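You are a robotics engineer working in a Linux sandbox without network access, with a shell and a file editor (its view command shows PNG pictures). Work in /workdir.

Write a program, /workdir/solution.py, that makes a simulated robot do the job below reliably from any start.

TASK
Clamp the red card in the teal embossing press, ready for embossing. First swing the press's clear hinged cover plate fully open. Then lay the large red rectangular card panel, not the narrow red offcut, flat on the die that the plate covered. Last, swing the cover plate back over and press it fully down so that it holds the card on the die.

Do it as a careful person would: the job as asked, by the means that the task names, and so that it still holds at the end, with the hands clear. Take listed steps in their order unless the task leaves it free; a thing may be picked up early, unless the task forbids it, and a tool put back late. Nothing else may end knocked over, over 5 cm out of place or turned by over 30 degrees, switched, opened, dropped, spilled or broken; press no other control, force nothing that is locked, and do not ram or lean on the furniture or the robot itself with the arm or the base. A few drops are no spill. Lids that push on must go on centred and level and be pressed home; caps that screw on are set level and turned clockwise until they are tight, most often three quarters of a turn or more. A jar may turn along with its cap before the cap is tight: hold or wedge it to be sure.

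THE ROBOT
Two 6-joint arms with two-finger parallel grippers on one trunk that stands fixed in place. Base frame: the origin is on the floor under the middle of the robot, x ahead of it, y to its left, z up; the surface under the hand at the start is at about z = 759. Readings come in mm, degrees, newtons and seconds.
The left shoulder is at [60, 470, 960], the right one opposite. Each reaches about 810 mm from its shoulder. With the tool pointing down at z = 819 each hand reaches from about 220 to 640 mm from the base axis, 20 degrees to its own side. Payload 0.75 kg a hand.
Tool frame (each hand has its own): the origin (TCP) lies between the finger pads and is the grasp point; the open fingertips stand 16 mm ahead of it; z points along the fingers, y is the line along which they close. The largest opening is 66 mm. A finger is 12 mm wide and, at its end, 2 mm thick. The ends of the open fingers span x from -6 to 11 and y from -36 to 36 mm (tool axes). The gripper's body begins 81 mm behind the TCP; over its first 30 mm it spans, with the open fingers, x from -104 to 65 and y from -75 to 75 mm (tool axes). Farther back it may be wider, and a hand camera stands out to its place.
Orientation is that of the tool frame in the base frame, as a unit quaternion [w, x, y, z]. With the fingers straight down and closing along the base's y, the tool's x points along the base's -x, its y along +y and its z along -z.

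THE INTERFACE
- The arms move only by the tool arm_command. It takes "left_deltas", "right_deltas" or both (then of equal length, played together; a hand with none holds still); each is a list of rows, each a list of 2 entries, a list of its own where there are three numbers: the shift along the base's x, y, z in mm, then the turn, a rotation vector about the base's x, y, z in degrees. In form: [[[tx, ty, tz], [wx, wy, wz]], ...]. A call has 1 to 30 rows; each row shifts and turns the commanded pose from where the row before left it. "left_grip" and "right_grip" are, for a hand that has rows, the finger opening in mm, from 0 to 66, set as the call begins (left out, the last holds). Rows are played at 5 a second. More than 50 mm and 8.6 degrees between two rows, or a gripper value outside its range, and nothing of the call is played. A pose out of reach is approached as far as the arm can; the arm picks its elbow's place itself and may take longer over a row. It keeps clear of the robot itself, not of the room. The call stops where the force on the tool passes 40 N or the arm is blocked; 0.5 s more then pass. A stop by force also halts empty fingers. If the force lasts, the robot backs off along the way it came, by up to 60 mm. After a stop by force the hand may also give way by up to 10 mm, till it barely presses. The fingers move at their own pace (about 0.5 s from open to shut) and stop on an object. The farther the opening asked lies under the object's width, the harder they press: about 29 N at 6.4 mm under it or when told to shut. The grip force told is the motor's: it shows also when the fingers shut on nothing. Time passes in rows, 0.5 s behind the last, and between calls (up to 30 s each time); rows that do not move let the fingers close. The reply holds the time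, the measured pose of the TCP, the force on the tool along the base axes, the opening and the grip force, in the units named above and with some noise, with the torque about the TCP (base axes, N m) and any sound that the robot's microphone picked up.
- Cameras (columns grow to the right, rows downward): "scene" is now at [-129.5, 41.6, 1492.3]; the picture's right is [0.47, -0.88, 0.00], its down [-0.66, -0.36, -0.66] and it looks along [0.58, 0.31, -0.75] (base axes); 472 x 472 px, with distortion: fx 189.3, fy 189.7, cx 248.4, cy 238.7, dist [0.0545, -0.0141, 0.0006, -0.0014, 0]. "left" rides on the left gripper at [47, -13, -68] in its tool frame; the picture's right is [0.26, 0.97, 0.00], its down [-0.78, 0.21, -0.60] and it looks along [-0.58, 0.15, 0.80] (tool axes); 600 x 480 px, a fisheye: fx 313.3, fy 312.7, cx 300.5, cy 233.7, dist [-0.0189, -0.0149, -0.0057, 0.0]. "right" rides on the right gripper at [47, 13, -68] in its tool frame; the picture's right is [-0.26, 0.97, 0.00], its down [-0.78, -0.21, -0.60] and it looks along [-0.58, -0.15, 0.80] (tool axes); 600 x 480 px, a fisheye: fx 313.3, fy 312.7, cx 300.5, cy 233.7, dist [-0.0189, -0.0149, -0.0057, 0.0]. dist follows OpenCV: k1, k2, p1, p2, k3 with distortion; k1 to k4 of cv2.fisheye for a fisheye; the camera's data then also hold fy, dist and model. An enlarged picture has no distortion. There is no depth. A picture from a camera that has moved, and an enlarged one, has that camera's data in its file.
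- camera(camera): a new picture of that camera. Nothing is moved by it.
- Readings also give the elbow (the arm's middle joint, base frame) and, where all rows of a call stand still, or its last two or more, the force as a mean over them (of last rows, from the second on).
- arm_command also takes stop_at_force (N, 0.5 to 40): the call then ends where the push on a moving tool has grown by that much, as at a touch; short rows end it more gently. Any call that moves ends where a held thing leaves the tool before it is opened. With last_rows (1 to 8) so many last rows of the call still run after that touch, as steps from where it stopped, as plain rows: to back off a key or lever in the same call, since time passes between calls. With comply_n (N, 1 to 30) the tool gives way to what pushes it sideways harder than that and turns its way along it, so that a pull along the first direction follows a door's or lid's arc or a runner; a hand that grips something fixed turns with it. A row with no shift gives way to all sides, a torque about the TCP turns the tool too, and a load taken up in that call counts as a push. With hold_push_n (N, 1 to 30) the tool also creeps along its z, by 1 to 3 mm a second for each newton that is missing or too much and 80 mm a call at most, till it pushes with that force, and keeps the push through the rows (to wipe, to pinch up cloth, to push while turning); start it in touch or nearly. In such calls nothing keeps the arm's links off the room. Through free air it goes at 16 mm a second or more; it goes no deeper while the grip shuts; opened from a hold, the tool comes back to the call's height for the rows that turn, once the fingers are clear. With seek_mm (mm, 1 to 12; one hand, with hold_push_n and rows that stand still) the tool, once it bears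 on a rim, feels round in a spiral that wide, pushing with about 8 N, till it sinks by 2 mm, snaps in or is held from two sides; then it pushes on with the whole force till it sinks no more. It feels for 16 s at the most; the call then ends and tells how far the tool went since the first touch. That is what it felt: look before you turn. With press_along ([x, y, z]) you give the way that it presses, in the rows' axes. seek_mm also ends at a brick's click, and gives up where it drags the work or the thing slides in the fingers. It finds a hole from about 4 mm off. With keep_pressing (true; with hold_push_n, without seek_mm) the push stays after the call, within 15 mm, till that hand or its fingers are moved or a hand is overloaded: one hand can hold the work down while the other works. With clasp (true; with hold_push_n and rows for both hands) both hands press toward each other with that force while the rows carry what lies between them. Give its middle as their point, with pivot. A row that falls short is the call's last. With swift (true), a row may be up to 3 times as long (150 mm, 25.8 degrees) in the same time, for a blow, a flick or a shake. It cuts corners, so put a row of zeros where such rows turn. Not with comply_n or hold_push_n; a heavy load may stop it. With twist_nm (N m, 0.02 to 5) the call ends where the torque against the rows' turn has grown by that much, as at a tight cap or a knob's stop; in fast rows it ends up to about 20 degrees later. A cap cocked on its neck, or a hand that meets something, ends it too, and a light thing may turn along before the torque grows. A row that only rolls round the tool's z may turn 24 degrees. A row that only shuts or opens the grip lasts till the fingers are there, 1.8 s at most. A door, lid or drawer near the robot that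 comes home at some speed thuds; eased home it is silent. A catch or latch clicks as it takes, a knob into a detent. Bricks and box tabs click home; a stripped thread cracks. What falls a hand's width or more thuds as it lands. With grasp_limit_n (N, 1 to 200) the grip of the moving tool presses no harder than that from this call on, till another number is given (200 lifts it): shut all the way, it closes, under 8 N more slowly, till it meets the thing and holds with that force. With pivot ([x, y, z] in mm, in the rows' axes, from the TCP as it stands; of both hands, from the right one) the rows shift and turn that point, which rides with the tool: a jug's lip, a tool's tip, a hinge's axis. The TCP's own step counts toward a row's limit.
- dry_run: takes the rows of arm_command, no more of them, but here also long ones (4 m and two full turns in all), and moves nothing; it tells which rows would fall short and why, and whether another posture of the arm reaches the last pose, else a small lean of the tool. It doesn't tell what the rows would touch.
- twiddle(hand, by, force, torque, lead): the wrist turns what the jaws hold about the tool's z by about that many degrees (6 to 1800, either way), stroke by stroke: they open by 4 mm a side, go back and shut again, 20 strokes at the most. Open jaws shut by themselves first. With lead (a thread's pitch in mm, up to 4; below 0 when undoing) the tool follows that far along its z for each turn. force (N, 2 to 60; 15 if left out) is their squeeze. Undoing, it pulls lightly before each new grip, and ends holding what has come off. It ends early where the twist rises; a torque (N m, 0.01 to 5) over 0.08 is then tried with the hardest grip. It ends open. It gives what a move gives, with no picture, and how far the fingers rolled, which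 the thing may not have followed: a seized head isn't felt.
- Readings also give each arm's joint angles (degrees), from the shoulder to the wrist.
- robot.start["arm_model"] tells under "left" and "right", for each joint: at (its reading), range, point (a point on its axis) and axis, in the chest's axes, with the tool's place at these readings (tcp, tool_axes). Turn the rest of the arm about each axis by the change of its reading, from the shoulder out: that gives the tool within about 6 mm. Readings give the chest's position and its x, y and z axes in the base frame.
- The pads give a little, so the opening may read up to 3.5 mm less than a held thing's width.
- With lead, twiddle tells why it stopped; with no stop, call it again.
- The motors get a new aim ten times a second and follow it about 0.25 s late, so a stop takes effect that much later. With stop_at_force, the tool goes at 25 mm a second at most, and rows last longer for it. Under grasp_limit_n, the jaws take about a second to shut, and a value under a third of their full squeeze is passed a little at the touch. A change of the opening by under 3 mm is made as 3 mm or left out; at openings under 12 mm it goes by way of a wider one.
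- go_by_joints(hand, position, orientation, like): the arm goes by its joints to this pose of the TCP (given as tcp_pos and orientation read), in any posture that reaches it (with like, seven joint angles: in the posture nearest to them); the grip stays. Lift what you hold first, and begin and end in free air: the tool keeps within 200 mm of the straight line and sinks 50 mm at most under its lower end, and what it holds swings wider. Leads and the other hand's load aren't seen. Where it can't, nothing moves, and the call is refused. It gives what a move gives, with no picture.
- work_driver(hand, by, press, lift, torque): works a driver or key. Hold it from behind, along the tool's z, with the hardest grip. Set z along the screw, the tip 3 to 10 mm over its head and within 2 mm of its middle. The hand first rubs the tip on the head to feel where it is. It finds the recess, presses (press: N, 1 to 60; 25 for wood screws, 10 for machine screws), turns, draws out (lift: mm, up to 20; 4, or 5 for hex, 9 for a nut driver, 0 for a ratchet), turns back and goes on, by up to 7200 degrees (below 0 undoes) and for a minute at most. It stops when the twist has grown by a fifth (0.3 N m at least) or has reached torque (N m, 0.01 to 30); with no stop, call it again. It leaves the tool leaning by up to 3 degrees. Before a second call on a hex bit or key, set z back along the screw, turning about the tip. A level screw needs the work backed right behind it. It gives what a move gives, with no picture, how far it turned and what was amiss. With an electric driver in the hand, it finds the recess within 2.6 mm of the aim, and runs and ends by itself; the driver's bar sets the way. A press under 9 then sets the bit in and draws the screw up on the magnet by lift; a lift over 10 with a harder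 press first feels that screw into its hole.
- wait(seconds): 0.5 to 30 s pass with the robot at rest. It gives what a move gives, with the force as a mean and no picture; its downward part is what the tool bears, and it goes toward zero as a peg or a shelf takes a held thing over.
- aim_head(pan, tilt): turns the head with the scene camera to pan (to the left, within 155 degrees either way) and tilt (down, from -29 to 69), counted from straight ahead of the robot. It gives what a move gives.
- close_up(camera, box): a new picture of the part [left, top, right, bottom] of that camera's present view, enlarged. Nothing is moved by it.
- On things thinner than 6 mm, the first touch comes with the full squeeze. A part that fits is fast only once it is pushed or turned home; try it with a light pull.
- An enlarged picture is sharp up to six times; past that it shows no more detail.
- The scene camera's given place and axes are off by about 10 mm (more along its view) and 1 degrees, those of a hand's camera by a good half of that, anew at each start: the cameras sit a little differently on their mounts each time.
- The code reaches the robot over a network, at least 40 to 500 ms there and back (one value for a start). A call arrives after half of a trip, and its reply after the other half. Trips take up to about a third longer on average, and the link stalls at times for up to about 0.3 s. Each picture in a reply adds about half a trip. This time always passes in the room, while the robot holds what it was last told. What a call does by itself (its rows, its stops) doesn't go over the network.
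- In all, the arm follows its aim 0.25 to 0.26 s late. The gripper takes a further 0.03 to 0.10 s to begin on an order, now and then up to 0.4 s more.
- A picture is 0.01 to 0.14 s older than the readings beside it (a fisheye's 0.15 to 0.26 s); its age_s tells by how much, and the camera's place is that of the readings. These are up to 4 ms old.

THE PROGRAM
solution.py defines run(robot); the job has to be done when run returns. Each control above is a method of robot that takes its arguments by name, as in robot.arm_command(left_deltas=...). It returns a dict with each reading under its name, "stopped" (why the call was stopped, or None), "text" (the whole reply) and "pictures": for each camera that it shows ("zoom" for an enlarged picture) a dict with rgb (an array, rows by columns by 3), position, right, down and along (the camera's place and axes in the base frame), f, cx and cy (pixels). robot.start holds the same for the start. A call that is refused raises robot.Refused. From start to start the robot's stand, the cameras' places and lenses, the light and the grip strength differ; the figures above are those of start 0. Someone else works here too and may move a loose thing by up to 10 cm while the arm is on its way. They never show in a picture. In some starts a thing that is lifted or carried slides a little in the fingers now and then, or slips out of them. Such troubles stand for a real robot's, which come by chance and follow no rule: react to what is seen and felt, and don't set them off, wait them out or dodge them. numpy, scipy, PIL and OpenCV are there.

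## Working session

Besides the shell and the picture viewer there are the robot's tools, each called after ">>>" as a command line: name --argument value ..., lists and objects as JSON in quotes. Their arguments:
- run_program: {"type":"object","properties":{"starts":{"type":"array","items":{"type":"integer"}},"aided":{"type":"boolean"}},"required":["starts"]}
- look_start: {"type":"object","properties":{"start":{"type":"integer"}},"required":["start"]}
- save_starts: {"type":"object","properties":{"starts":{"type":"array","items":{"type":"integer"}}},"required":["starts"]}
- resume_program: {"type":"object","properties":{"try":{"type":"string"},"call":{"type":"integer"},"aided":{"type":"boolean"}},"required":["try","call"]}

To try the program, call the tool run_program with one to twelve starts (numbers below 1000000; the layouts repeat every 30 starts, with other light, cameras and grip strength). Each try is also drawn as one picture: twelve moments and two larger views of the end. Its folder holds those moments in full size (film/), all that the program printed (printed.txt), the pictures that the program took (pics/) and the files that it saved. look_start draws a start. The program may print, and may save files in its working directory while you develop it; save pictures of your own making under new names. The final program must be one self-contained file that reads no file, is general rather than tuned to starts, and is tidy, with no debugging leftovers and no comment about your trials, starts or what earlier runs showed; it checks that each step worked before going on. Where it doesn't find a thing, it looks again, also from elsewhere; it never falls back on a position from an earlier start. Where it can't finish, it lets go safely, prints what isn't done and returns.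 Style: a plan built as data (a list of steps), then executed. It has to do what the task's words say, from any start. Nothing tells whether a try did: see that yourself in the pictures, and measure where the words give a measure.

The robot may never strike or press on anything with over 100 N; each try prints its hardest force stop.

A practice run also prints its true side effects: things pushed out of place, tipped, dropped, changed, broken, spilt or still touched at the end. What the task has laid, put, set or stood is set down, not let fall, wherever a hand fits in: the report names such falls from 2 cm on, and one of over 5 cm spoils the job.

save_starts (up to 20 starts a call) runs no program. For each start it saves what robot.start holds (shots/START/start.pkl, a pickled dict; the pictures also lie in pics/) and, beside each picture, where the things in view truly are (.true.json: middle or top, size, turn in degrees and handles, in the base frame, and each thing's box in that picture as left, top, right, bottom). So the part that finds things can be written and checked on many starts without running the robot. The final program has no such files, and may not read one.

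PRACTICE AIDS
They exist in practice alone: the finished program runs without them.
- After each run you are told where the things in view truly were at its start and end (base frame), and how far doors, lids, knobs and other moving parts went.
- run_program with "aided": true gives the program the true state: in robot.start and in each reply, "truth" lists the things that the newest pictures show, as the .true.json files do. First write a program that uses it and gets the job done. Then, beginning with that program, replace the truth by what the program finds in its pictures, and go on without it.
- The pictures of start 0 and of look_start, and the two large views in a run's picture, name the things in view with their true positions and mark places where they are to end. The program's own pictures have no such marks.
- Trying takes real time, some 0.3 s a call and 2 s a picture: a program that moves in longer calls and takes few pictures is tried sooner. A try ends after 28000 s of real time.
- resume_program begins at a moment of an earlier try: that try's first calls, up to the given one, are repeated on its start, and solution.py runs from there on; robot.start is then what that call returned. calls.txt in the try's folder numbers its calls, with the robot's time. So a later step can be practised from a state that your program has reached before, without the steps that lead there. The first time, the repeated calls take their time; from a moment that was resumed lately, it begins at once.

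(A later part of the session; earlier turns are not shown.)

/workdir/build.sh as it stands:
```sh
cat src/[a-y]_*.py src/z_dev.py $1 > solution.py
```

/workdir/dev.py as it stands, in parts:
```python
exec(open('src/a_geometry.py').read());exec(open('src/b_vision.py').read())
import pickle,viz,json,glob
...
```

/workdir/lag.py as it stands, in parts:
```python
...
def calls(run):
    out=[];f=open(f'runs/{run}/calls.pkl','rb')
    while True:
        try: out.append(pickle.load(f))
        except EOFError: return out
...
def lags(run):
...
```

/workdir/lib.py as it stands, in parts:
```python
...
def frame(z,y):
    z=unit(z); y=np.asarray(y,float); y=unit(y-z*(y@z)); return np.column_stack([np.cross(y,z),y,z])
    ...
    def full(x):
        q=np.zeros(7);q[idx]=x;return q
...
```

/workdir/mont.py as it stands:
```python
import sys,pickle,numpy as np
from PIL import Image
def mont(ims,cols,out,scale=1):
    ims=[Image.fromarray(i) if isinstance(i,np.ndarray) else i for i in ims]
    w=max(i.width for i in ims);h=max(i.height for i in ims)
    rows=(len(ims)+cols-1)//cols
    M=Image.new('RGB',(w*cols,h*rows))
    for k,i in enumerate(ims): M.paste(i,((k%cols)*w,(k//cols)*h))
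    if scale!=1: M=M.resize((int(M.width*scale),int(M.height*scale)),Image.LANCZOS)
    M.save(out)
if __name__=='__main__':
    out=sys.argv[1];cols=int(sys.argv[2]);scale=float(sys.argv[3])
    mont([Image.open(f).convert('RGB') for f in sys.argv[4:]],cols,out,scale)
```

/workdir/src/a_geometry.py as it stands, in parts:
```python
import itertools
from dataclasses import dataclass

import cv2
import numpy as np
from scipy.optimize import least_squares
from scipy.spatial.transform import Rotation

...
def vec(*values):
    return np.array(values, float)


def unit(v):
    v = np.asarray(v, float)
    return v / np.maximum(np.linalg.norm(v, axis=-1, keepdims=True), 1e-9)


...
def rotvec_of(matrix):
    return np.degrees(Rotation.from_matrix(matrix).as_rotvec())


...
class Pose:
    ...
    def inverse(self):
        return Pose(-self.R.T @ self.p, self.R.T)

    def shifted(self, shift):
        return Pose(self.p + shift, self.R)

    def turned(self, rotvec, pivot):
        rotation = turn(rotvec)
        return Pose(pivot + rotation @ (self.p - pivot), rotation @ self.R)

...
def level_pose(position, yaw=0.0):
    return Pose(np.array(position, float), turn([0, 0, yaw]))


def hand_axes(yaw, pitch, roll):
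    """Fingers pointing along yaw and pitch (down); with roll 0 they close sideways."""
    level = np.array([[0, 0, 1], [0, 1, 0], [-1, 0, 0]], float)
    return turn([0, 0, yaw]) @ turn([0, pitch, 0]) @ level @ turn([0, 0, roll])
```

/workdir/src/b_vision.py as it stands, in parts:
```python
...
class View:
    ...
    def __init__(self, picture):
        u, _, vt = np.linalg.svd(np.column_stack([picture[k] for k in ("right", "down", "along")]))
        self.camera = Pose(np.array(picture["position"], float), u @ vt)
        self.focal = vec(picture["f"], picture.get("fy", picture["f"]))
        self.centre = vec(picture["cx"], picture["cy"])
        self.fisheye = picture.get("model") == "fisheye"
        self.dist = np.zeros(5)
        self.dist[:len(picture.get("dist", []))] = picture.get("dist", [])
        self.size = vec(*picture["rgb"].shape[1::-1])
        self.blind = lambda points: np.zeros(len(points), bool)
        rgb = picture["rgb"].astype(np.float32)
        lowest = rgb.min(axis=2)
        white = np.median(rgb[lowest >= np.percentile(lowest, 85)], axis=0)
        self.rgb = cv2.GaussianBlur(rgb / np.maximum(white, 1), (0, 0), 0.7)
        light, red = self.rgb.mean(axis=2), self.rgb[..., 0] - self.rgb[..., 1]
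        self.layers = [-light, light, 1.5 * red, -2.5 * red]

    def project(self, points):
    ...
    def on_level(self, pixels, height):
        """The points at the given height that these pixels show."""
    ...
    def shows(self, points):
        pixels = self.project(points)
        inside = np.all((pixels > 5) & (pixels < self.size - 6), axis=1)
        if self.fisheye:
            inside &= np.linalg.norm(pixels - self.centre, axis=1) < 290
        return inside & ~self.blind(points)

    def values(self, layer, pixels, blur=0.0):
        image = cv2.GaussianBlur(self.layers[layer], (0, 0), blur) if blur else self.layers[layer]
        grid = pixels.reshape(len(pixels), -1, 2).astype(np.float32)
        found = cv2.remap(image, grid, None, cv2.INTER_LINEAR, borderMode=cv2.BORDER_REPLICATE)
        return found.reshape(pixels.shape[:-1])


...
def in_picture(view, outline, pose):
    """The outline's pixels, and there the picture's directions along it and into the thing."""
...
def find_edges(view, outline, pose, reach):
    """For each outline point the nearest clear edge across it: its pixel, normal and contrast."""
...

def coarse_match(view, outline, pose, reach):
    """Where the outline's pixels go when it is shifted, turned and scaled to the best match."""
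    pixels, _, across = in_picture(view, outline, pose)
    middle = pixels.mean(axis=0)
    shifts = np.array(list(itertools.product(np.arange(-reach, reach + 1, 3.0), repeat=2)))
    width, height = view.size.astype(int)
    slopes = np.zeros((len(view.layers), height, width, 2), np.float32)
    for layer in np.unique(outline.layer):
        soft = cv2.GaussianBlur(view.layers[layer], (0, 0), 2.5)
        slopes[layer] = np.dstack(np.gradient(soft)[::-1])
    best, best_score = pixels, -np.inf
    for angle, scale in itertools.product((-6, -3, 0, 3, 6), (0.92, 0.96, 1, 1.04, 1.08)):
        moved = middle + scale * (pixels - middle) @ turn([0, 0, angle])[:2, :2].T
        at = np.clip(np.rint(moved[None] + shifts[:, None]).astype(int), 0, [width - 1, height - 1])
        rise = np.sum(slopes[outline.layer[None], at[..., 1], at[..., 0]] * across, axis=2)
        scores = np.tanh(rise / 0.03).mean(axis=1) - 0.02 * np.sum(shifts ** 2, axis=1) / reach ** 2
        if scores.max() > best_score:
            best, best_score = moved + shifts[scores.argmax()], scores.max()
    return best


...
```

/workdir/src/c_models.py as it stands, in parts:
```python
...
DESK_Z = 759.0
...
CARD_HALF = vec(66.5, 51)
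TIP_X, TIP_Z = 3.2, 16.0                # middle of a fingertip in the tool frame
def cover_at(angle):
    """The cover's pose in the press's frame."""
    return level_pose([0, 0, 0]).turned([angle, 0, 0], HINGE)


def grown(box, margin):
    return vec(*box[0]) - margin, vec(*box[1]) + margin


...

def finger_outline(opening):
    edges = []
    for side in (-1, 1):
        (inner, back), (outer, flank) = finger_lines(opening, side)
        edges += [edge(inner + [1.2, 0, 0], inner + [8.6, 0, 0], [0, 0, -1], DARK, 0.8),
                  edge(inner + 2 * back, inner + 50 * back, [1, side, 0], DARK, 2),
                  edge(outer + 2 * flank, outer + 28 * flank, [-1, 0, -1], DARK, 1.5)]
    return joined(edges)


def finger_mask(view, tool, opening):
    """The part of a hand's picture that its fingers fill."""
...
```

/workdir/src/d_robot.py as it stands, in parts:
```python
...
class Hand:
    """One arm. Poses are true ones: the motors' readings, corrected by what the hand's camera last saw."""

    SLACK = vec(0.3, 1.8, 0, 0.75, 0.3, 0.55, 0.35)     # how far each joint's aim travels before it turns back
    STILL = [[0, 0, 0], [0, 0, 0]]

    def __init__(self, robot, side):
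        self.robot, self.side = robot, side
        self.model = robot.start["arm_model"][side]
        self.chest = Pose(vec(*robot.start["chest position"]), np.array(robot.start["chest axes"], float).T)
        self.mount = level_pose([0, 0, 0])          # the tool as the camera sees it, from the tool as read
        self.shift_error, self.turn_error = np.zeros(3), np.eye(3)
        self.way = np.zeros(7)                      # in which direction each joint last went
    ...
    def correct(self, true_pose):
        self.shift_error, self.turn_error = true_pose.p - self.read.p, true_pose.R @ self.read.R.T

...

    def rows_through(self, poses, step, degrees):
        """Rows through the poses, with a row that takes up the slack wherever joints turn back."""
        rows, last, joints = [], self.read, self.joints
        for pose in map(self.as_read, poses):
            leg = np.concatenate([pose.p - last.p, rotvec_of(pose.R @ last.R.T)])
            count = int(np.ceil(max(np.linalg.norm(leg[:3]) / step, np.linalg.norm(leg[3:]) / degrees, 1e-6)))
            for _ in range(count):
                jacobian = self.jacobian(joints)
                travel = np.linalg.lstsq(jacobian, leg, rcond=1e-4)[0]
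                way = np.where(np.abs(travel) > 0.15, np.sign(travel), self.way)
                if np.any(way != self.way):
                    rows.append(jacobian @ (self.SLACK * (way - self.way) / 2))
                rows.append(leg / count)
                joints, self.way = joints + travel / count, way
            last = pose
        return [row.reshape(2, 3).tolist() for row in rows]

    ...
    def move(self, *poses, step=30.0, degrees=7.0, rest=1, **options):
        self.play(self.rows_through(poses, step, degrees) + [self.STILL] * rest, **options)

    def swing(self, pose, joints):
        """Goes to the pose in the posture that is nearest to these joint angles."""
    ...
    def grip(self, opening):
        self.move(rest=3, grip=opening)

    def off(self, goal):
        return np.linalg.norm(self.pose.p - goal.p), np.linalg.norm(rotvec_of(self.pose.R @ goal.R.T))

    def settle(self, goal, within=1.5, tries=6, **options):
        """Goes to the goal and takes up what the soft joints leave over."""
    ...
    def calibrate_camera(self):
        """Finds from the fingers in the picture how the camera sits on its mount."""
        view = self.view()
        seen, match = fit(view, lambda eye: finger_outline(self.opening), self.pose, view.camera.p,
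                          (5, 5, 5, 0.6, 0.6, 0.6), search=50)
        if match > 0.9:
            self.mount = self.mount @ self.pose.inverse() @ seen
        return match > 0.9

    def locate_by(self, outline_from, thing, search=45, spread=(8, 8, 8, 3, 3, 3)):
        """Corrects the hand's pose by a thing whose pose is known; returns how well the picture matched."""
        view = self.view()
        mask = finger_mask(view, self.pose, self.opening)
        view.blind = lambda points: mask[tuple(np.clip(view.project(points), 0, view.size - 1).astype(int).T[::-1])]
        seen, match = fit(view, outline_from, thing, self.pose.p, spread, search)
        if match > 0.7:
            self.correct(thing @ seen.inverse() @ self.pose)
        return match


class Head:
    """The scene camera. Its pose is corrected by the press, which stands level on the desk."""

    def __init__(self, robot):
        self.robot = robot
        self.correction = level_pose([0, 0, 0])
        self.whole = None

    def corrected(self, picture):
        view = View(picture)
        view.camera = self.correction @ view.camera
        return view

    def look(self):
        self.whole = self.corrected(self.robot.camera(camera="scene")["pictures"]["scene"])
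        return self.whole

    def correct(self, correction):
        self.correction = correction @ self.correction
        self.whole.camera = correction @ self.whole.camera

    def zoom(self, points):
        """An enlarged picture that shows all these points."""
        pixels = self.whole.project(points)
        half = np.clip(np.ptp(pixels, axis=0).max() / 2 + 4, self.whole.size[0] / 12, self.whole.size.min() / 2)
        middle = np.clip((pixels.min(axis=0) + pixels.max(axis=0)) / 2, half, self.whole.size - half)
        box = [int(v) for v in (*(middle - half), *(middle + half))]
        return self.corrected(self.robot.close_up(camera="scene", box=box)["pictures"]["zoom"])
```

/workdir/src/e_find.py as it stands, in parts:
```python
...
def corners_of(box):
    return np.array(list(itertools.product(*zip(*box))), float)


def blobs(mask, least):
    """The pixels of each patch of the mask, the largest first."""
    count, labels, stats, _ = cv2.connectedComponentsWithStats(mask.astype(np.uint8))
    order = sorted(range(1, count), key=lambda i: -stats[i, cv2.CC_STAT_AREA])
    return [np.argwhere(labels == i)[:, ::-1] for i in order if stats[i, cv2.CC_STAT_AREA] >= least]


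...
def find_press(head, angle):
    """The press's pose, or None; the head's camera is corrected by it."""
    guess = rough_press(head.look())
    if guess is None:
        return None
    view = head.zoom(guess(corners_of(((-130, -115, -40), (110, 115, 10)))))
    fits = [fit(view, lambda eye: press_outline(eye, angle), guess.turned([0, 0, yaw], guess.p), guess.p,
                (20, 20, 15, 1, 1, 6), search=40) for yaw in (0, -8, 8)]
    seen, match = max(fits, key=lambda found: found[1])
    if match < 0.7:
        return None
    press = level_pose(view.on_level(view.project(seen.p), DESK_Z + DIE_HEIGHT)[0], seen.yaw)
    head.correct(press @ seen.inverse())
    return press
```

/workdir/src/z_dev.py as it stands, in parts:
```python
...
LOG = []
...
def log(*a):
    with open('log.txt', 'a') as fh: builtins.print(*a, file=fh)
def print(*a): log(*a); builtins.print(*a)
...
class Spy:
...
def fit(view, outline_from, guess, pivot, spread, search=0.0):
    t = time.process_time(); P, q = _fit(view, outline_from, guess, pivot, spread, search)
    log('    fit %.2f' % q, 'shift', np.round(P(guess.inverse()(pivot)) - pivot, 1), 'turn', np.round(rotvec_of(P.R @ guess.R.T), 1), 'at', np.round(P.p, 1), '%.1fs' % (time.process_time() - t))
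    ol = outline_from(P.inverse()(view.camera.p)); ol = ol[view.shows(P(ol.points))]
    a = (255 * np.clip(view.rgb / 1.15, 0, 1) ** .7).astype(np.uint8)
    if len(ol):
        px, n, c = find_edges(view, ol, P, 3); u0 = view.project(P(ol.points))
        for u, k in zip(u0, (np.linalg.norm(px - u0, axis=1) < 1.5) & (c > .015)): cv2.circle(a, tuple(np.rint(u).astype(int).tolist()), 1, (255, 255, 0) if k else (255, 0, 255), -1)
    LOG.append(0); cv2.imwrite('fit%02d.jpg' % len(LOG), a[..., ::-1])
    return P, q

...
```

View /tmp/m.png

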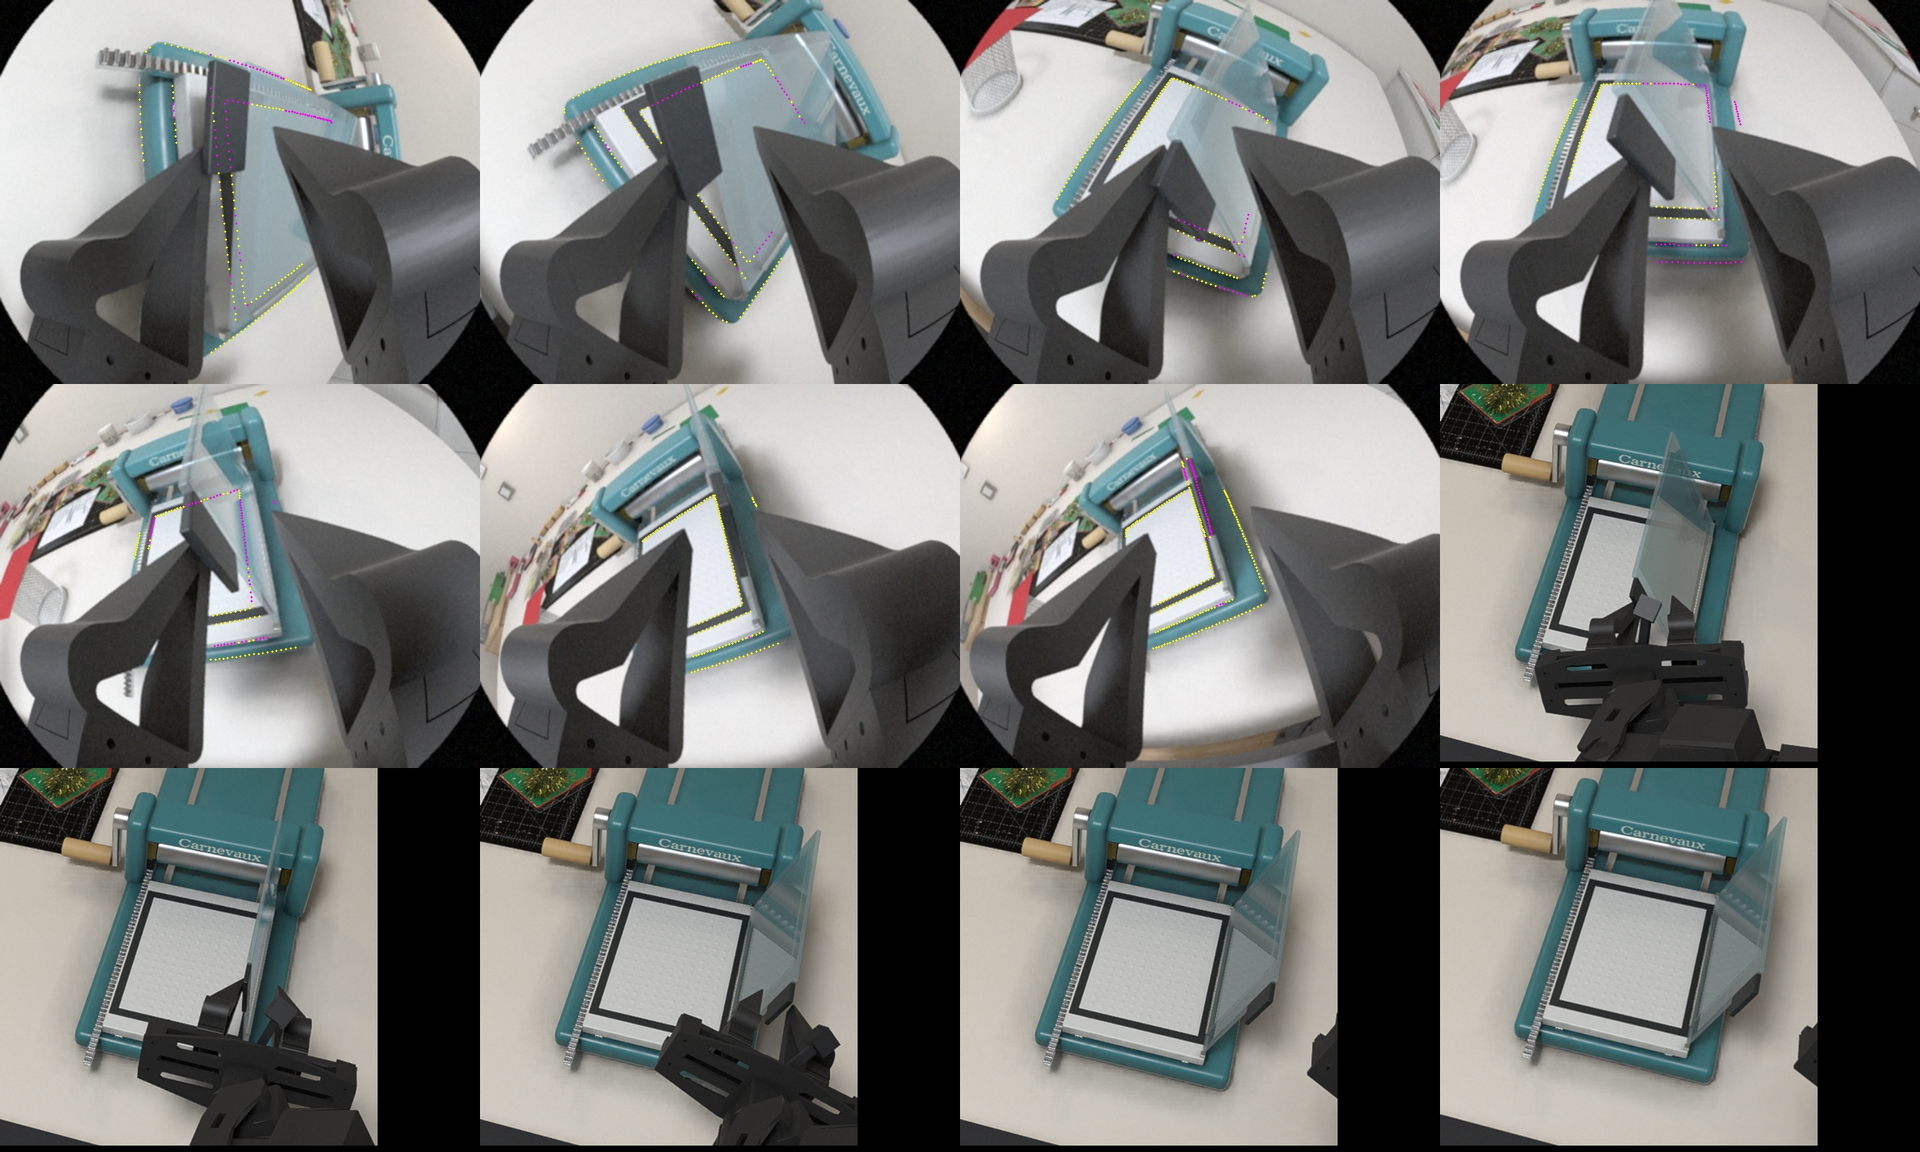

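```bash
cd /workdir && python3 - <<'E'
from lag import *
a=lags('010_start0')['right']
for r in a: print(int(r[0]),'dq',r[1:7].round(1),'lag',r[7:13].round(2),'tau',r[14:16].round(1))
C=calls('010_start0')
for n,name,kw,r in C:
    if n in(29,33): 
        print(n)
        for row in kw['right_deltas']: print(np.round(np.ravel(row),1))
        print(r['text'])
E
```

```text
10 dq [0. 0. 0. 0. 0. 0.] lag [ 0.33 -0.1  -0.92  0.64 -0.65 -0.6 ] tau [-0.8  3.5]
11 dq [ 0.   0.   0.   0.  -0.1  0. ] lag [ 0.29 -0.17 -0.92  1.08 -0.46 -0.96] tau [-1.5  2.8]
13 dq [ 2.4  9.8 -6.6  0.  -3.8  1.2] lag [ 0.12 -0.34 -0.66 -0.2  -0.3   0.06] tau [-1.3  3.2]
14 dq [ 0.   0.2 -0.2 -0.1  0.   0.1] lag [ 0.06 -0.49 -0.55 -0.19 -0.25  0.01] tau [-2.1  2.6]
16 dq [ 0.   6.8 -4.4 -3.2 -1.5  4.6] lag [ 0.13 -0.3  -0.57 -0.34 -0.36  0.12] tau [-1.8  2.7]
17 dq [ 0.1  0.1 -0.1  0.   0.   0. ] lag [ 0.13 -0.33 -0.49 -0.42 -0.38  0.22] tau [-1.9  2.5]
19 dq [-3.3  2.6 -2.  -6.9  5.1  5.7] lag [ 0.11 -0.24 -0.55 -0.88 -0.18  0.99] tau [-2.1  2.4]
20 dq [ 0.2  0.2 -0.2 -0.5 -0.2  1. ] lag [ 0.36 -0.39 -0.41 -0.93 -0.88  0.8 ] tau [-2.9  2. ]
21 dq [ 0.   0.   0.   0.  -0.1  0. ] lag [ 0.36 -0.42 -0.42 -0.5  -0.78  0.43] tau [-2.6  2. ]
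23 dq [-0.6  1.1 -2.4  1.   0.6 -2. ] lag [-0.09 -0.33 -0.82  0.41  0.01 -0.81] tau [-2.1  2.7]
24 dq [-0.1  0.1 -0.5  1.2  0.4 -1.4] lag [-0.1  -0.29 -0.85  0.39 -0.08 -0.88] tau [-1.1  3.3]
25 dq [ 1.5 -1.  -2.3 14.6 -4.1  2.8] lag [-0.07 -2.84 -0.56 -0.46 -0.35  0.05] tau [4.9 4.6]
26 dq [ 0.  -0.1  0.   0.1  0.   0. ] lag [-0.08 -2.84 -0.52 -0.36 -0.33 -0.03] tau [5.1 4.6]
29 dq [  3.1   1.1  -8.1  21.4 -14.4   8.3] lag [-0.27 -0.89 -1.1  -0.78 -0.05  0.47] tau [1.3 6.5]
30 dq [0.1 0.  0.  0.  0.  0. ] lag [-0.28 -0.9  -1.02 -0.93 -0.03  0.55] tau [0.8 5.8]
33 dq [  2.7   0.5  -6.8   4.9 -15.4  23.4] lag [ 0.14 -1.76 -0.87 -0.05 -0.43 -0.17] tau [2.4 3.6]
34 dq [ 0.1  0.  -0.1  0.1 -0.2 -0.1] lag [ 0.13 -1.64 -0.84 -0.21 -0.32 -0.1 ] tau [2.1 3.5]
37 dq [  1.8   1.1  -0.4   3.3 -10.5  17.5] lag [ 0.08 -0.53 -0.76 -0.29 -0.47  0.3 ] tau [0.  4.4]
38 dq [ 0.   0.  -0.1  0.   0.   0. ] lag [ 0.08 -0.55 -0.7  -0.31 -0.45  0.35] tau [-0.4  3.8]
41 dq [ 0.2 -5.3 11.  -5.1 -0.7 26.2] lag [ 0.25 -2.82  0.35 -0.46 -0.34  0.26] tau [ 2.6 -2.9]
42 dq [0. 0. 0. 0. 0. 0.] lag [ 0.25 -2.7   0.12 -0.33 -0.49  0.15] tau [ 2.5 -3. ]
45 dq [ 0.1 -4.2  9.  -1.6  1.3 22.1] lag [ 0.12 -2.78  0.42 -0.57  0.02  0.28] tau [ 2.7 -3.1]
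46 dq [ 0.  -0.1  0.  -0.1  0.   0. ] lag [ 0.11 -2.73  0.35 -0.57  0.02  0.25] tau [ 2.8 -2.8]
49 dq [ 0.  -0.1  0.4 -0.4  0.2  0.7] lag [ 0.07 -2.75  0.17 -0.24  0.11 -0.27] tau [ 2.6 -2.7]
50 dq [ 4.8 -2.1  0.5  4.4 -4.5 -1.5] lag [ 0.28 -2.72  0.26  0.   -0.51 -0.1 ] tau [ 2.4 -2.9]
51 dq [0. 0. 0. 0. 0. 0.] lag [ 0.28 -2.72  0.35 -0.19 -0.43  0.02] tau [ 2.8 -2.7]
53 dq [  0.  -25.5  20.7   0.9  -1.   -3.9] lag [ 0.27 -1.8  -0.28  0.21 -0.74 -0.45] tau [ 1.7 -3.2]
29
[-0.  -0.  -0.   0.2  0.2 -0.2]
[ 1.5 -0.6  4.   1.8  1.3 -2.7]
[ 1.5 -0.6  4.   1.8  1.3 -2.7]
[ 1.5 -0.6  4.   1.8  1.3 -2.7]
[ -1.   -3.8 -18.7  -1.7   0.5   0. ]
[ 1.5 -0.7  3.2  2.4  1.5 -4.3]
[ 1.5 -0.7  3.2  2.4  1.5 -4.3]
[-0.6 -1.2  3.8  2.5  1.2 -4.3]
[-0.6 -1.2  3.8  2.5  1.2 -4.3]
[0 0 0 0 0 0]
time_s: 35.5
left_tcp_pos: [329.8, 562.7, 1049.1]
left_orientation: [-0.008, 0.0, 1.0, -0.014]
left_wrist_force: [-2.5, -1.4, 0.4]
left_ft_torque: [-0.02, 0.07, 0.0]
left_opening: 66.1
left_grip_force: 0.1
left_joint angles: [-19.8, -13.0, 0.0, 106.2, 1.2, 88.1, -19.9]
left_elbow: [50.9, 467.0, 1265.9]
right_tcp_pos: [319.9, 73.0, 847.5]
right_orientation: [0.143, 0.673, 0.559, 0.462]
right_wrist_force: [-6.9, -24.8, 2.7]
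right_ft_torque: [0.04, 0.09, 0.51]
right_opening: 26.6
right_grip_force: 1.8
right_joint angles: [77.7, 43.8, 0.0, 83.5, 100.7, -45.0, 55.6]
right_elbow: [113.0, -225.1, 1135.0]
right joints allow a turn about the tool's z of: [40.0, -230.0]
chest position: [-0.1, -0.0, 960.0]
chest axes: [[1.0, 0.0, 0.0001], [0.0, 1.0, 0.0001], [-0.0001, -0.0001, 1.0]]
head pan, tilt: [15.0, 51.9]
33
[-1.   0.7  4.2  3.7  0.9 -3.2]
[-1.   0.7  4.2  3.7  0.9 -3.2]
[-0.9 -1.7  3.7  2.2  0.3 -3.8]
[-0.9 -1.7  3.7  2.2  0.3 -3.8]
[ 0.5  3.  18.1  1.8 -0.3  0. ]
[-0.6 -2.7  3.1  2.1  0.1 -2.5]
[-0.6 -2.7  3.1  2.1  0.1 -2.5]
[-0.6 -2.9  2.8  2.  -0.  -2.4]
[-0.6 -2.9  2.8  2.  -0.  -2.4]
[0 0 0 0 0 0]
time_s: 39.6
left_tcp_pos: [329.9, 562.8, 1049.0]
left_orientation: [-0.008, 0.0, 1.0, -0.014]
left_wrist_force: [-2.2, -1.1, -0.1]
left_ft_torque: [0.03, 0.05, 0.02]
left_opening: 66.1
left_grip_force: 0.2
left_joint angles: [-19.8, -13.0, 0.0, 106.2, 1.2, 88.1, -19.9]
left_elbow: [50.9, 467.0, 1265.9]
right_tcp_pos: [318.8, 64.4, 887.5]
right_orientation: [0.103, 0.792, 0.315, 0.512]
right_wrist_force: [-0.9, -11.2, -2.9]
right_ft_torque: [0.1, 0.08, 0.37]
right_opening: 26.1
right_grip_force: 0.5
right_joint angles: [80.5, 44.3, 0.0, 76.7, 105.6, -60.4, 79.0]
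right_elbow: [101.0, -220.9, 1133.0]
right joints allow a turn about the tool's z of: [90.0, -250.0]
chest position: [-0.0, 0.1, 960.0]
chest axes: [[1.0, 0.0, 0.0], [0.0, 1.0, 0.0], [0.0, 0.0, 1.0]]
head pan, tilt: [15.0, 51.9]
```

```bash
cd /workdir && ls runs/010_start0/pics | grep png | tail -6 && python3 - <<'E'
import glob,cv2,numpy as np
from mont import mont
z=sorted(glob.glob('runs/010_start0/pics/*zoom.png'))[-1];r=sorted(glob.glob('runs/010_start0/pics/*right.png'))[-2]
a=cv2.imread(z)[...,::-1][130:440,100:410];b=cv2.imread(r)[...,::-1][90:400,150:460]
mont([np.ascontiguousarray(cv2.resize(x,None,fx=3,fy=3,interpolation=cv2.INTER_CUBIC)) for x in(a,b)],2,'/tmp/die.png');print('ok')
E
```

```text
051_zoom.png
054_right.png
055_zoom.png
060_right.png
063_zoom.png
064_zoom.png
ok
```

View /tmp/die.png

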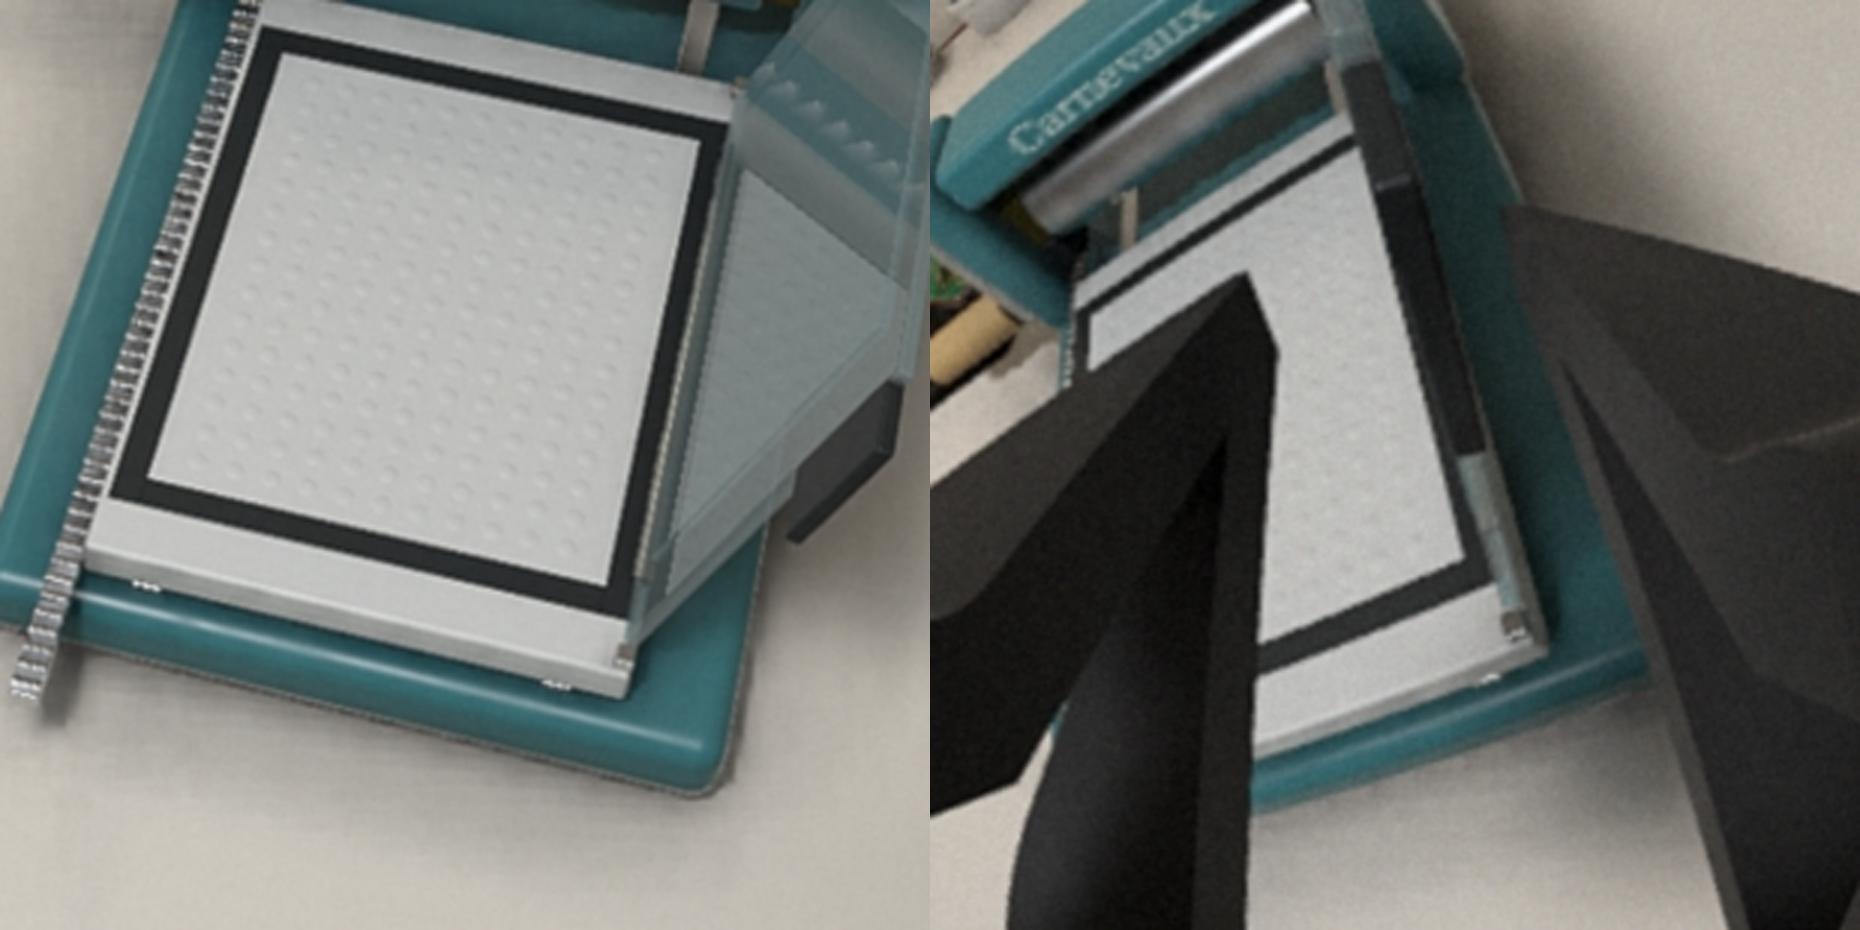

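```bash
cd /workdir && python3 - <<'E'
s=open('src/b_vision.py').read()
s=s.replace("        self.blind = lambda points: np.zeros(len(points), bool)\n","        self.hidden = np.zeros(picture[\"rgb\"].shape[:2], bool)\n")
s=s.replace("        return inside & ~self.blind(points)\n","        columns, rows = np.clip(pixels, 0, self.size - 1).astype(int).T\n        return inside & ~self.hidden[rows, columns]\n")
s=s.replace('''    def values(self, layer, pixels, blur=0.0):
        image = cv2.GaussianBlur(self.layers[layer], (0, 0), blur) if blur else self.layers[layer]
        grid = pixels.reshape(len(pixels), -1, 2).astype(np.float32)
        found = cv2.remap(image, grid,''','''    def values(self, layer, pixels):
        grid = pixels.reshape(len(pixels), -1, 2).astype(np.float32)
        found = cv2.remap(self.layers[layer], grid,''')
a=s.index('def coarse_match')
s=s[:a]+'''def coarse_matches(view, outline, poses, reach):
    """The outline's pixels in each pose, shifted to where they match best; the best match comes first."""
    pixels, _, across = in_picture(view, outline, poses[0])
    shifts = np.array(list(itertools.product(np.arange(-reach, reach + 1, 3), repeat=2)), int)
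    width, height = view.size.astype(int)
    slopes = np.zeros((len(view.layers), height, width, 2), np.float32)
    for layer in np.unique(outline.layer):
        slopes[layer] = np.dstack(np.gradient(cv2.GaussianBlur(view.layers[layer], (0, 0), 2.0))[::-1])
    matches = []
    for pose in poses:
        shape = view.project(pose(outline.points))
        shape += pixels.mean(axis=0) - shape.mean(axis=0)
        at = np.clip(np.rint(shape).astype(int) + shifts[:, None], 0, [width - 1, height - 1])
        rise = np.einsum("spi,pi->sp", slopes[outline.layer, at[..., 1], at[..., 0]], across)
        scores = np.tanh(rise / 0.02).mean(axis=1) - 0.02 * np.sum(shifts ** 2, axis=1) / reach ** 2
        matches.append((scores.max(), shape + shifts[scores.argmax()]))
    return [shape for _, shape in sorted(matches, key=lambda match: -match[0])]


def fit(view, outline_from, guess, pivot, spread, search=0):
    """Fits a thing's outline to a picture; returns its pose and the share of the outline that matches.

    outline_from gives the outline as seen from a place in the thing's frame. spread holds how far
    the guess may be off: shifts along, and turns about, the base's axes through pivot. search is
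    how many pixels from the guess the thing is looked for.
    """
    def posed(x):
        return guess.turned(x[3:] * spread[3:], pivot).shifted(x[:3] * spread[:3])

    def visible(x):
        outline = outline_from(posed(x).inverse()(view.camera.p))
        return outline[view.shows(posed(x)(outline.points))]

    def solve(x, outline, pixels, normals, weights, slack):
        def misfit(y):
            return np.sum((view.project(posed(y)(outline.points)) - pixels) * normals, axis=1)
        for _ in range(4):
            miss = misfit(x)
            slope = np.column_stack([(misfit(x + 1e-3 * e) - miss) / 1e-3 for e in np.eye(6)])
            w = weights / (1 + (miss / slack) ** 2) ** 2
            x = x - np.linalg.solve(slope.T @ (slope * w[:, None]) + np.eye(6), slope.T @ (w * miss) + x)
        return x, misfit(x)

    def refined(x):
        for reach in (8, 6, 5, 4, 3, 3):
            outline = visible(x)
            if len(outline) < 20:
                return guess, 0.0
            pixels, normals, contrast = find_edges(view, outline, posed(x), reach)
            x, miss = solve(x, outline, pixels, normals, np.clip(contrast / 0.1, 0, 1) ** 2, reach / 2)
        return posed(x), float(np.mean((np.abs(miss) < 1.5) & (contrast > 0.015)))

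    spread, beginnings = np.array(spread, float), [np.zeros(6)]
    sparse = visible(beginnings[0])
    if search and len(sparse) >= 20:
        sparse = sparse[::1 + len(sparse) // 150]
        poses = [guess] + [posed(x) for x in np.random.default_rng(0).normal(size=(60, 6))]
        normals = in_picture(view, sparse, guess)[2]
        beginnings += [solve(beginnings[0], sparse, pixels, normals, np.full(len(sparse), 0.1), 1e3)[0]
                       for pixels in coarse_matches(view, sparse, poses, search)[:6]]
    return max(map(refined, beginnings), key=lambda found: found[1])
'''
open('src/b_vision.py','w').write(s)

s=open('src/a_geometry.py').read()
s=s.replace("from dataclasses import dataclass\n","from dataclasses import dataclass\nfrom functools import partial\n").replace("from scipy.optimize import least_squares\n","")
open('src/a_geometry.py','w').write(s)

s=open('src/d_robot.py').read()
s=s.replace('''    SLACK = vec(0.3, 1.8, 0, 0.75, 0.3, 0.55, 0.35)     # how far each joint's aim travels before it turns back
''','')
s=s.replace('''    def rows_through(self''','''    def slack(self):
        """How many degrees each joint's aim travels before the joint turns back; the shoulder's grows with reach."""
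        reach = np.linalg.norm((self.read.p - self.chest(self.model["point"][1]))[:2])
        return vec(0.3, 0.0037 * reach, 0, 0.8, 0.3, 0.5, 0.35)

    def rows_through(self''').replace("self.SLACK *","self.slack() *")
a=s.index("    def locate_by");b=s.index("class Head")
s=s[:a]+'''    def sight(self, outline_from, thing, search, spread):
        """Where a thing seems to be from this hand, and how well the picture matches."""
        view = self.view()
        view.hidden = finger_mask(view, self.pose, self.opening)
        return fit(view, outline_from, thing, self.pose.p, spread, search)

    def locate_by(self, outline_from, thing, search=15, spread=(6, 6, 6, 2, 2, 2)):
        """Corrects the hand's pose by a thing whose pose is known; returns by how far, inf if it isn't seen."""
        seen, match = self.sight(outline_from, thing, search, spread)
        if match < 0.7:
            return np.inf
        before = self.pose
        self.correct(thing @ seen.inverse() @ before)
        return self.off(before)[0]


'''+s[b:]
s=s.replace("fit(view, lambda eye: finger_outline(self.opening), self.pose","fit(view, partial(finger_outline, opening=self.opening), self.pose")
open('src/d_robot.py','w').write(s)
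s=open('src/c_models.py').read().replace("def finger_outline(opening):","def finger_outline(eye, opening):");open('src/c_models.py','w').write(s)

s=open('src/e_find.py').read()
a=s.index("    fits = [fit(");b=s.index("    if match < 0.7:")
s=s[:a]+"    seen, match = fit(view, partial(press_outline, angle=angle), guess, guess.p, (20, 20, 15, 1, 1, 5), search=40)\n"+s[b:]
s+='''

def rough_cards(view):
    """Poses of the red patches that have the card's shape and, at a height near the desk's, its size."""
    red, green, blue = view.rgb.transpose(2, 0, 1)
    for patch in blobs((red > 1.5 * green + 0.03) & (red > 1.5 * blue + 0.03), 150):
        pixels = np.concatenate([patch + corner for corner in itertools.product((-0.3, 0.3), repeat=2)])
        _, sides, yaw = cv2.minAreaRect(view.on_level(pixels, DESK_Z)[:, :2].astype(np.float32))
        eye = view.camera.p[2]
        height = eye - (eye - DESK_Z) * np.sqrt(4 * CARD_HALF.prod() / np.prod(sides))
        if 1.1 < max(sides) / min(sides) < 1.55 and -50 < height - DESK_Z < 200:
            middle = view.on_level(pixels, height).mean(axis=0)
            if 200 < middle[0] < 580 and abs(middle[1]) < 620:
                yield level_pose(middle, (yaw + 90 * (sides[0] < sides[1]) + 90) % 180 - 90)


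def card_corners(card, margin=0):
    return card(corners_of(grown(((*-CARD_HALF, 0), (*CARD_HALF, 0)), vec(margin, margin, 0))))


def find_card(head):
    """The pose of the card where it lies level, or None."""
    for guess in rough_cards(head.look()):
        view = head.zoom(card_corners(guess, 30))
        card, match = fit(view, card_outline, guess, guess.p, (30, 30, 30, 0.3, 0.3, 5), search=20)
        if match > 0.85:
            return level_pose(card.p, card.yaw)
    return None
'''
open('src/e_find.py','w').write(s)
s=open('src/z_dev.py').read()
s=s.replace("    LOG.append(0);","""    pickle.dump(dict(rgb=view.rgb.astype(np.float16), cam=(view.camera.p, view.camera.R), v={k: getattr(view, k) for k in ('focal', 'centre', 'fisheye', 'dist', 'size', 'hidden')}, fn=getattr(outline_from, 'func', outline_from).__name__, kw=getattr(outline_from, 'keywords', {}), guess=(guess.p, guess.R), pivot=pivot, spread=spread, search=search, got=(P.p, P.R, q)), open('fit%02d.pkl' % (len(LOG) + 1), 'wb'))
    LOG.append(0);""").replace("log('    fit %.2f' % q,","log('    fit%02d' % (len(LOG) + 1), getattr(outline_from, 'func', outline_from).__name__, '%.2f' % q,")
open('src/z_dev.py','w').write(s)
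E
cat > e6.py <<'E'
def tab_axes(a):
    yaw=np.interp(a,[0,10,40,70],[45,45,15,0]);pitch=np.interp(a,[0,30,90],[30,30,20])
    z=hand_axes(yaw,pitch,0)[:,2];n=cover_at(a).R[:,2];y=unit(n-z*(z@n))
    return np.column_stack([np.cross(y,z),y,z])
def tip_pose(point,axes,opening):
    return Pose(point-axes@vec(TIP_X,-opening/2,TIP_Z),axes)
def run(robot):
    robot=Spy(robot)
    L,R,H=Hand(robot,'left'),Hand(robot,'right'),Head(robot)
    RP=Pose(vec(300,-380,1020),hand_axes(0,90,0))
    R.move(RP);L.move(Pose(vec(330,560,1050),hand_axes(0,90,0)))
    robot.aim_head(pan=15,tilt=52)
    press=find_press(H,0);log(press.p,press.yaw)
    log(R.calibrate_camera(),R.mount.p,L.calibrate_camera(),L.mount.p)
    def at(p,a=0,o=26): return press@tip_pose(cover_at(a)(p),tab_axes(a),o)
    def loc(a=0,**kw): log('LOC',R.locate_by(partial(press_outline,angle=a),press,**kw),R.shift_error,rotvec_of(R.turn_error))
    hook=vec(-101.2,27.3,-6)
    R.swing(at(hook+[-10,-40,100]),[75,30,0,110,64,-30,45])
    loc(0,search=66,spread=(14,14,14,3,3,3))
    R.move(at(hook+[-15,-30,45]));loc(0,search=30)
    R.settle(at(hook+[-15,-18,14]),grip=26,within=2);loc()
    R.settle(at(hook+[-9,-9,0]));loc()
    R.settle(at(hook),step=4)
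    box=press(corners_of(((-130,-115,-40),(110,115,100))))
    def arc(a):
        return at(np.array([np.interp(a,[0,6,12,28],[-101.2,-101.2,-99,-86]),np.interp(a,[12,40],[27.3,36]),np.interp(a,[0,12,25,60,108],[-6,-6,-12,-12,-9])]),a)
    for a in(6,12,20,28,36,44,52,60,68,76,84,92,100,108):
        R.move(arc(a),step=6)
    R.grip(40)
    R.move(arc(108).shifted(-45*arc(108).R[:,2]))
    R.move(arc(108).shifted([-45,-180,100]))
    press=find_press(H,108);log(press.p,press.yaw)
    card=find_card(H);log('CARD',card.p,card.yaw)
    ax=hand_axes(-62,0,-90);grasp=Pose(vec(-47,33,0)-ax@vec(TIP_X,0,TIP_Z),ax)
    def lc(**kw): log('LOC',L.locate_by(card_outline,card,**kw),L.shift_error,rotvec_of(L.turn_error))
    def back(b,up): return card@grasp.shifted(-b*ax[:,2]+[0,0,up])
    L.swing(back(20,100),[40,10,0,140,0,-70,90]);lc(search=66,spread=(14,14,14,3,3,3))
    L.move(back(35,45),grip=44);lc(search=30)
    L.settle(back(35,8));lc()
    L.settle(back(25,0));lc()
    L.settle(back(0,0),step=8);lc()
    L.move(rest=4,grip=0);L.view();H.zoom(card_corners(card,40))
    L.move(back(0,30),step=10);L.view();H.zoom(card_corners(card,50))
    log('HELD',*L.sight(card_outline,L.pose@grasp.inverse(),15,(4,4,4,4,4,4)))
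E
sh build.sh e6.py
```

```text
(no output)
```

>>> run_program --starts '[0,1]' --aided true

```text
start 0: the program crashed; ended at 60 s after 43 calls; force stops 0; side effects: none; picture: runs/011_start0/film.png
truly, at the start (base frame, mm): press cover plate middle [403.0, 71.0, 801.0], turned to -0.0 degrees (shut 0.0, open 108.0); card panel middle [400.0, 350.0, 857.0], turned -90.0 degrees; die of the embossing press top [405.0, 70.0, 799.0], turned -90.0 degrees; floating hinge of the press cover middle [405.0, 6.0, 801.0], slid to -0.3 (shut 0.0, open 1.0); press bed middle [405.0, 72.0, 794.0], slid to 0.0 (shut 0.0, open 250.0); roller bearings middle [530.0, 70.0, 823.0], slid to -0.0 (shut 0.0, open 3.0); press roller middle [530.0, 70.0, 820.0], turned to -0.0 degrees (shut 0.0, open 360.0); embossing press middle [530.0, 70.0, 815.0], turned -90.0 degrees; pen pot middle [400.0, 350.0, 808.0], turned -90.0 degrees; press crank middle [530.0, 196.0, 809.0], turned to 0.0 degrees (shut 0.0, open 1800.0)
truly, at the end (base frame, mm): press cover plate middle [403.0, -14.0, 863.0], turned to 108.0 degrees (shut 0.0, open 108.0); card panel middle [400.0, 350.0, 857.0], turned -90.0 degrees; die of the embossing press top [405.0, 70.0, 799.0], turned -90.0 degrees; pen pot middle [400.0, 350.0, 808.0], turned -90.0 degrees; floating hinge of the press cover middle [405.0, 6.0, 801.0], slid to -0.6 (shut 0.0, open 1.0); press bed middle [405.0, 72.0, 794.0], slid to 0.0 (shut 0.0, open 250.0); paper sheet middle [581.0, 705.0, 761.0], its own corners [[560.0, 832.0, 759.0], [457.0, 738.0, 759.0], [602.0, 578.0, 762.0], [705.0, 672.0, 762.0]], 100% lying open; paper sheet middle [584.0, 710.0, 761.0], its own corners [[560.0, 836.0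, 759.0], [459.0, 740.0, 759.0], [607.0, 583.0, 762.0], [709.0, 679.0, 762.0]], 100% lying open; roller bearings middle [530.0, 70.0, 823.0], slid to -0.0 (shut 0.0, open 3.0); press roller middle [530.0, 70.0, 820.0], turned to 0.0 degrees (shut 0.0, open 360.0); cover of the winter card middle [648.0, 430.0, 763.0], turned to -0.0 degrees (shut 0.0, open 170.0); winter card middle [648.0, 430.0, 762.0], turned -90.0 degrees
truly, parts that move: press cover plate turns from 0 (shut) to 108 (open) degrees: -0 at the start, -0 to 108 on the way, 108 at the end; floating hinge of the press cover slides from 0 (shut) to 1 (open) mm: -0.3 at the start, -0.6 to 1.2 on the way, -0.6 at the end; press bed slides from 0 (shut) to 250 (open) mm: 0 at the start, 0 to 0 on the way, 0 at the end; roller bearings slides from 0 (shut) to 3 (open) mm: -0 at the start, -0 to -0 on the way, -0 at the end; press roller turns from 0 (shut) to 360 (open) degrees: -0 at the start, -0 to -0 on the way, 0 at the end; press crank turns from 0 (shut) to 1800 (open) degrees: 0 at the start, 0 to 0.1 on the way, 0.1 at the end; cover of the winter card turns from 0 (shut) to 170 (open) degrees: -0 at the start, -0 to -0 on the way, -0 at the end
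Traceback (most recent call last):
  File "solution.py", line 688, in run
    press=find_press(H,108);log(press.p,press.yaw)
                                ^^^^^^^
AttributeError: 'NoneType' object has no attribute 'p'

start 1: the program ran to its end; ended at 114 s after 71 calls; force stops 0; side effects: panel red is still touched; picture: runs/011_start1/film.png
truly, at the start (base frame, mm): press cover plate middle [403.0, -29.0, 801.0], turned to -0.0 degrees (shut 0.0, open 108.0); card panel middle [400.0, 250.0, 857.0], turned -90.0 degrees; die of the embossing press top [405.0, -30.0, 799.0], turned -90.0 degrees; floating hinge of the press cover middle [405.0, -94.0, 801.0], slid to -0.3 (shut 0.0, open 1.0); press bed middle [405.0, -28.0, 794.0], slid to 0.0 (shut 0.0, open 250.0); pen pot middle [400.0, 250.0, 808.0], turned -90.0 degrees; roller bearings middle [530.0, -30.0, 823.0], slid to -0.0 (shut 0.0, open 3.0); press roller middle [530.0, -30.0, 820.0], turned to -0.0 degrees (shut 0.0, open 360.0); embossing press middle [530.0, -30.0, 815.0], turned -90.0 degrees; press crank middle [530.0, 97.0, 809.0], turned to 0.0 degrees (shut 0.0, open 1800.0); gift tag middle [676.0, 174.0, 769.0], turned -124.0 degrees
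truly, at the end (base frame, mm): press cover plate middle [403.0, -114.0, 863.0], turned to 108.0 degrees (shut 0.0, open 108.0); card panel middle [400.0, 246.0, 871.0], turned -90.0 degrees; die of the embossing press top [405.0, -30.0, 799.0], turned -90.0 degrees; pen pot middle [401.0, 249.0, 808.0], turned -90.0 degrees; press crank middle [530.0, 97.0, 809.0], turned to 0.1 degrees (shut 0.0, open 1800.0); cover of the winter card middle [648.0, 330.0, 763.0], turned to -0.0 degrees (shut 0.0, open 170.0); winter card middle [648.0, 330.0, 762.0], turned -90.0 degrees; floating hinge of the press cover middle [405.0, -94.0, 801.0], slid to -0.6 (shut 0.0, open 1.0); press bed middle [405.0, -28.0, 794.0], slid to 0.0 (shut 0.0, open 250.0); gift tag middle [676.0, 174.0, 769.0], turned -124.0 degrees; craft mat middle [700.0, 350.0, 760.0], turned -90.0 degrees; roller bearings middle [530.0, -30.0, 823.0], slid to -0.0 (shut 0.0, open 3.0); press roller middle [530.0, -30.0, 820.0], turned to 0.0 degrees (shut 0.0, open 360.0); embossing press middle [530.0, -30.0, 815.0], turned -90.0 degrees; paper sheet middle [581.0, 605.0, 761.0], its own corners [[560.0, 732.0, 759.0], [456.0, 638.0, 759.0], [602.0, 478.0, 762.0], [705.0, 572.0, 762.0]], 100% lying open; paper sheet middle [584.0, 610.0, 761.0], its own corners [[560.0, 736.0, 759.0], [459.0, 640.0, 759.0], [607.0, 483.0, 762.0], [708.0, 579.0, 762.0]], 100% lying open
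truly, parts that move: press cover plate turns from 0 (shut) to 108 (open) degrees: -0 at the start, -0 to 108 on the way, 108 at the end; floating hinge of the press cover slides from 0 (shut) to 1 (open) mm: -0.3 at the start, -0.6 to 1.2 on the way, -0.6 at the end; press bed slides from 0 (shut) to 250 (open) mm: 0 at the start, 0 to 0 on the way, 0 at the end; roller bearings slides from 0 (shut) to 3 (open) mm: -0 at the start, -0 to -0 on the way, -0 at the end; press roller turns from 0 (shut) to 360 (open) degrees: -0 at the start, -0 to -0 on the way, 0 at the end; press crank turns from 0 (shut) to 1800 (open) degrees: 0 at the start, 0 to 0.1 on the way, 0.1 at the end; cover of the winter card turns from 0 (shut) to 170 (open) degrees: -0 at the start, -0 to -0 on the way, -0 at the end
```

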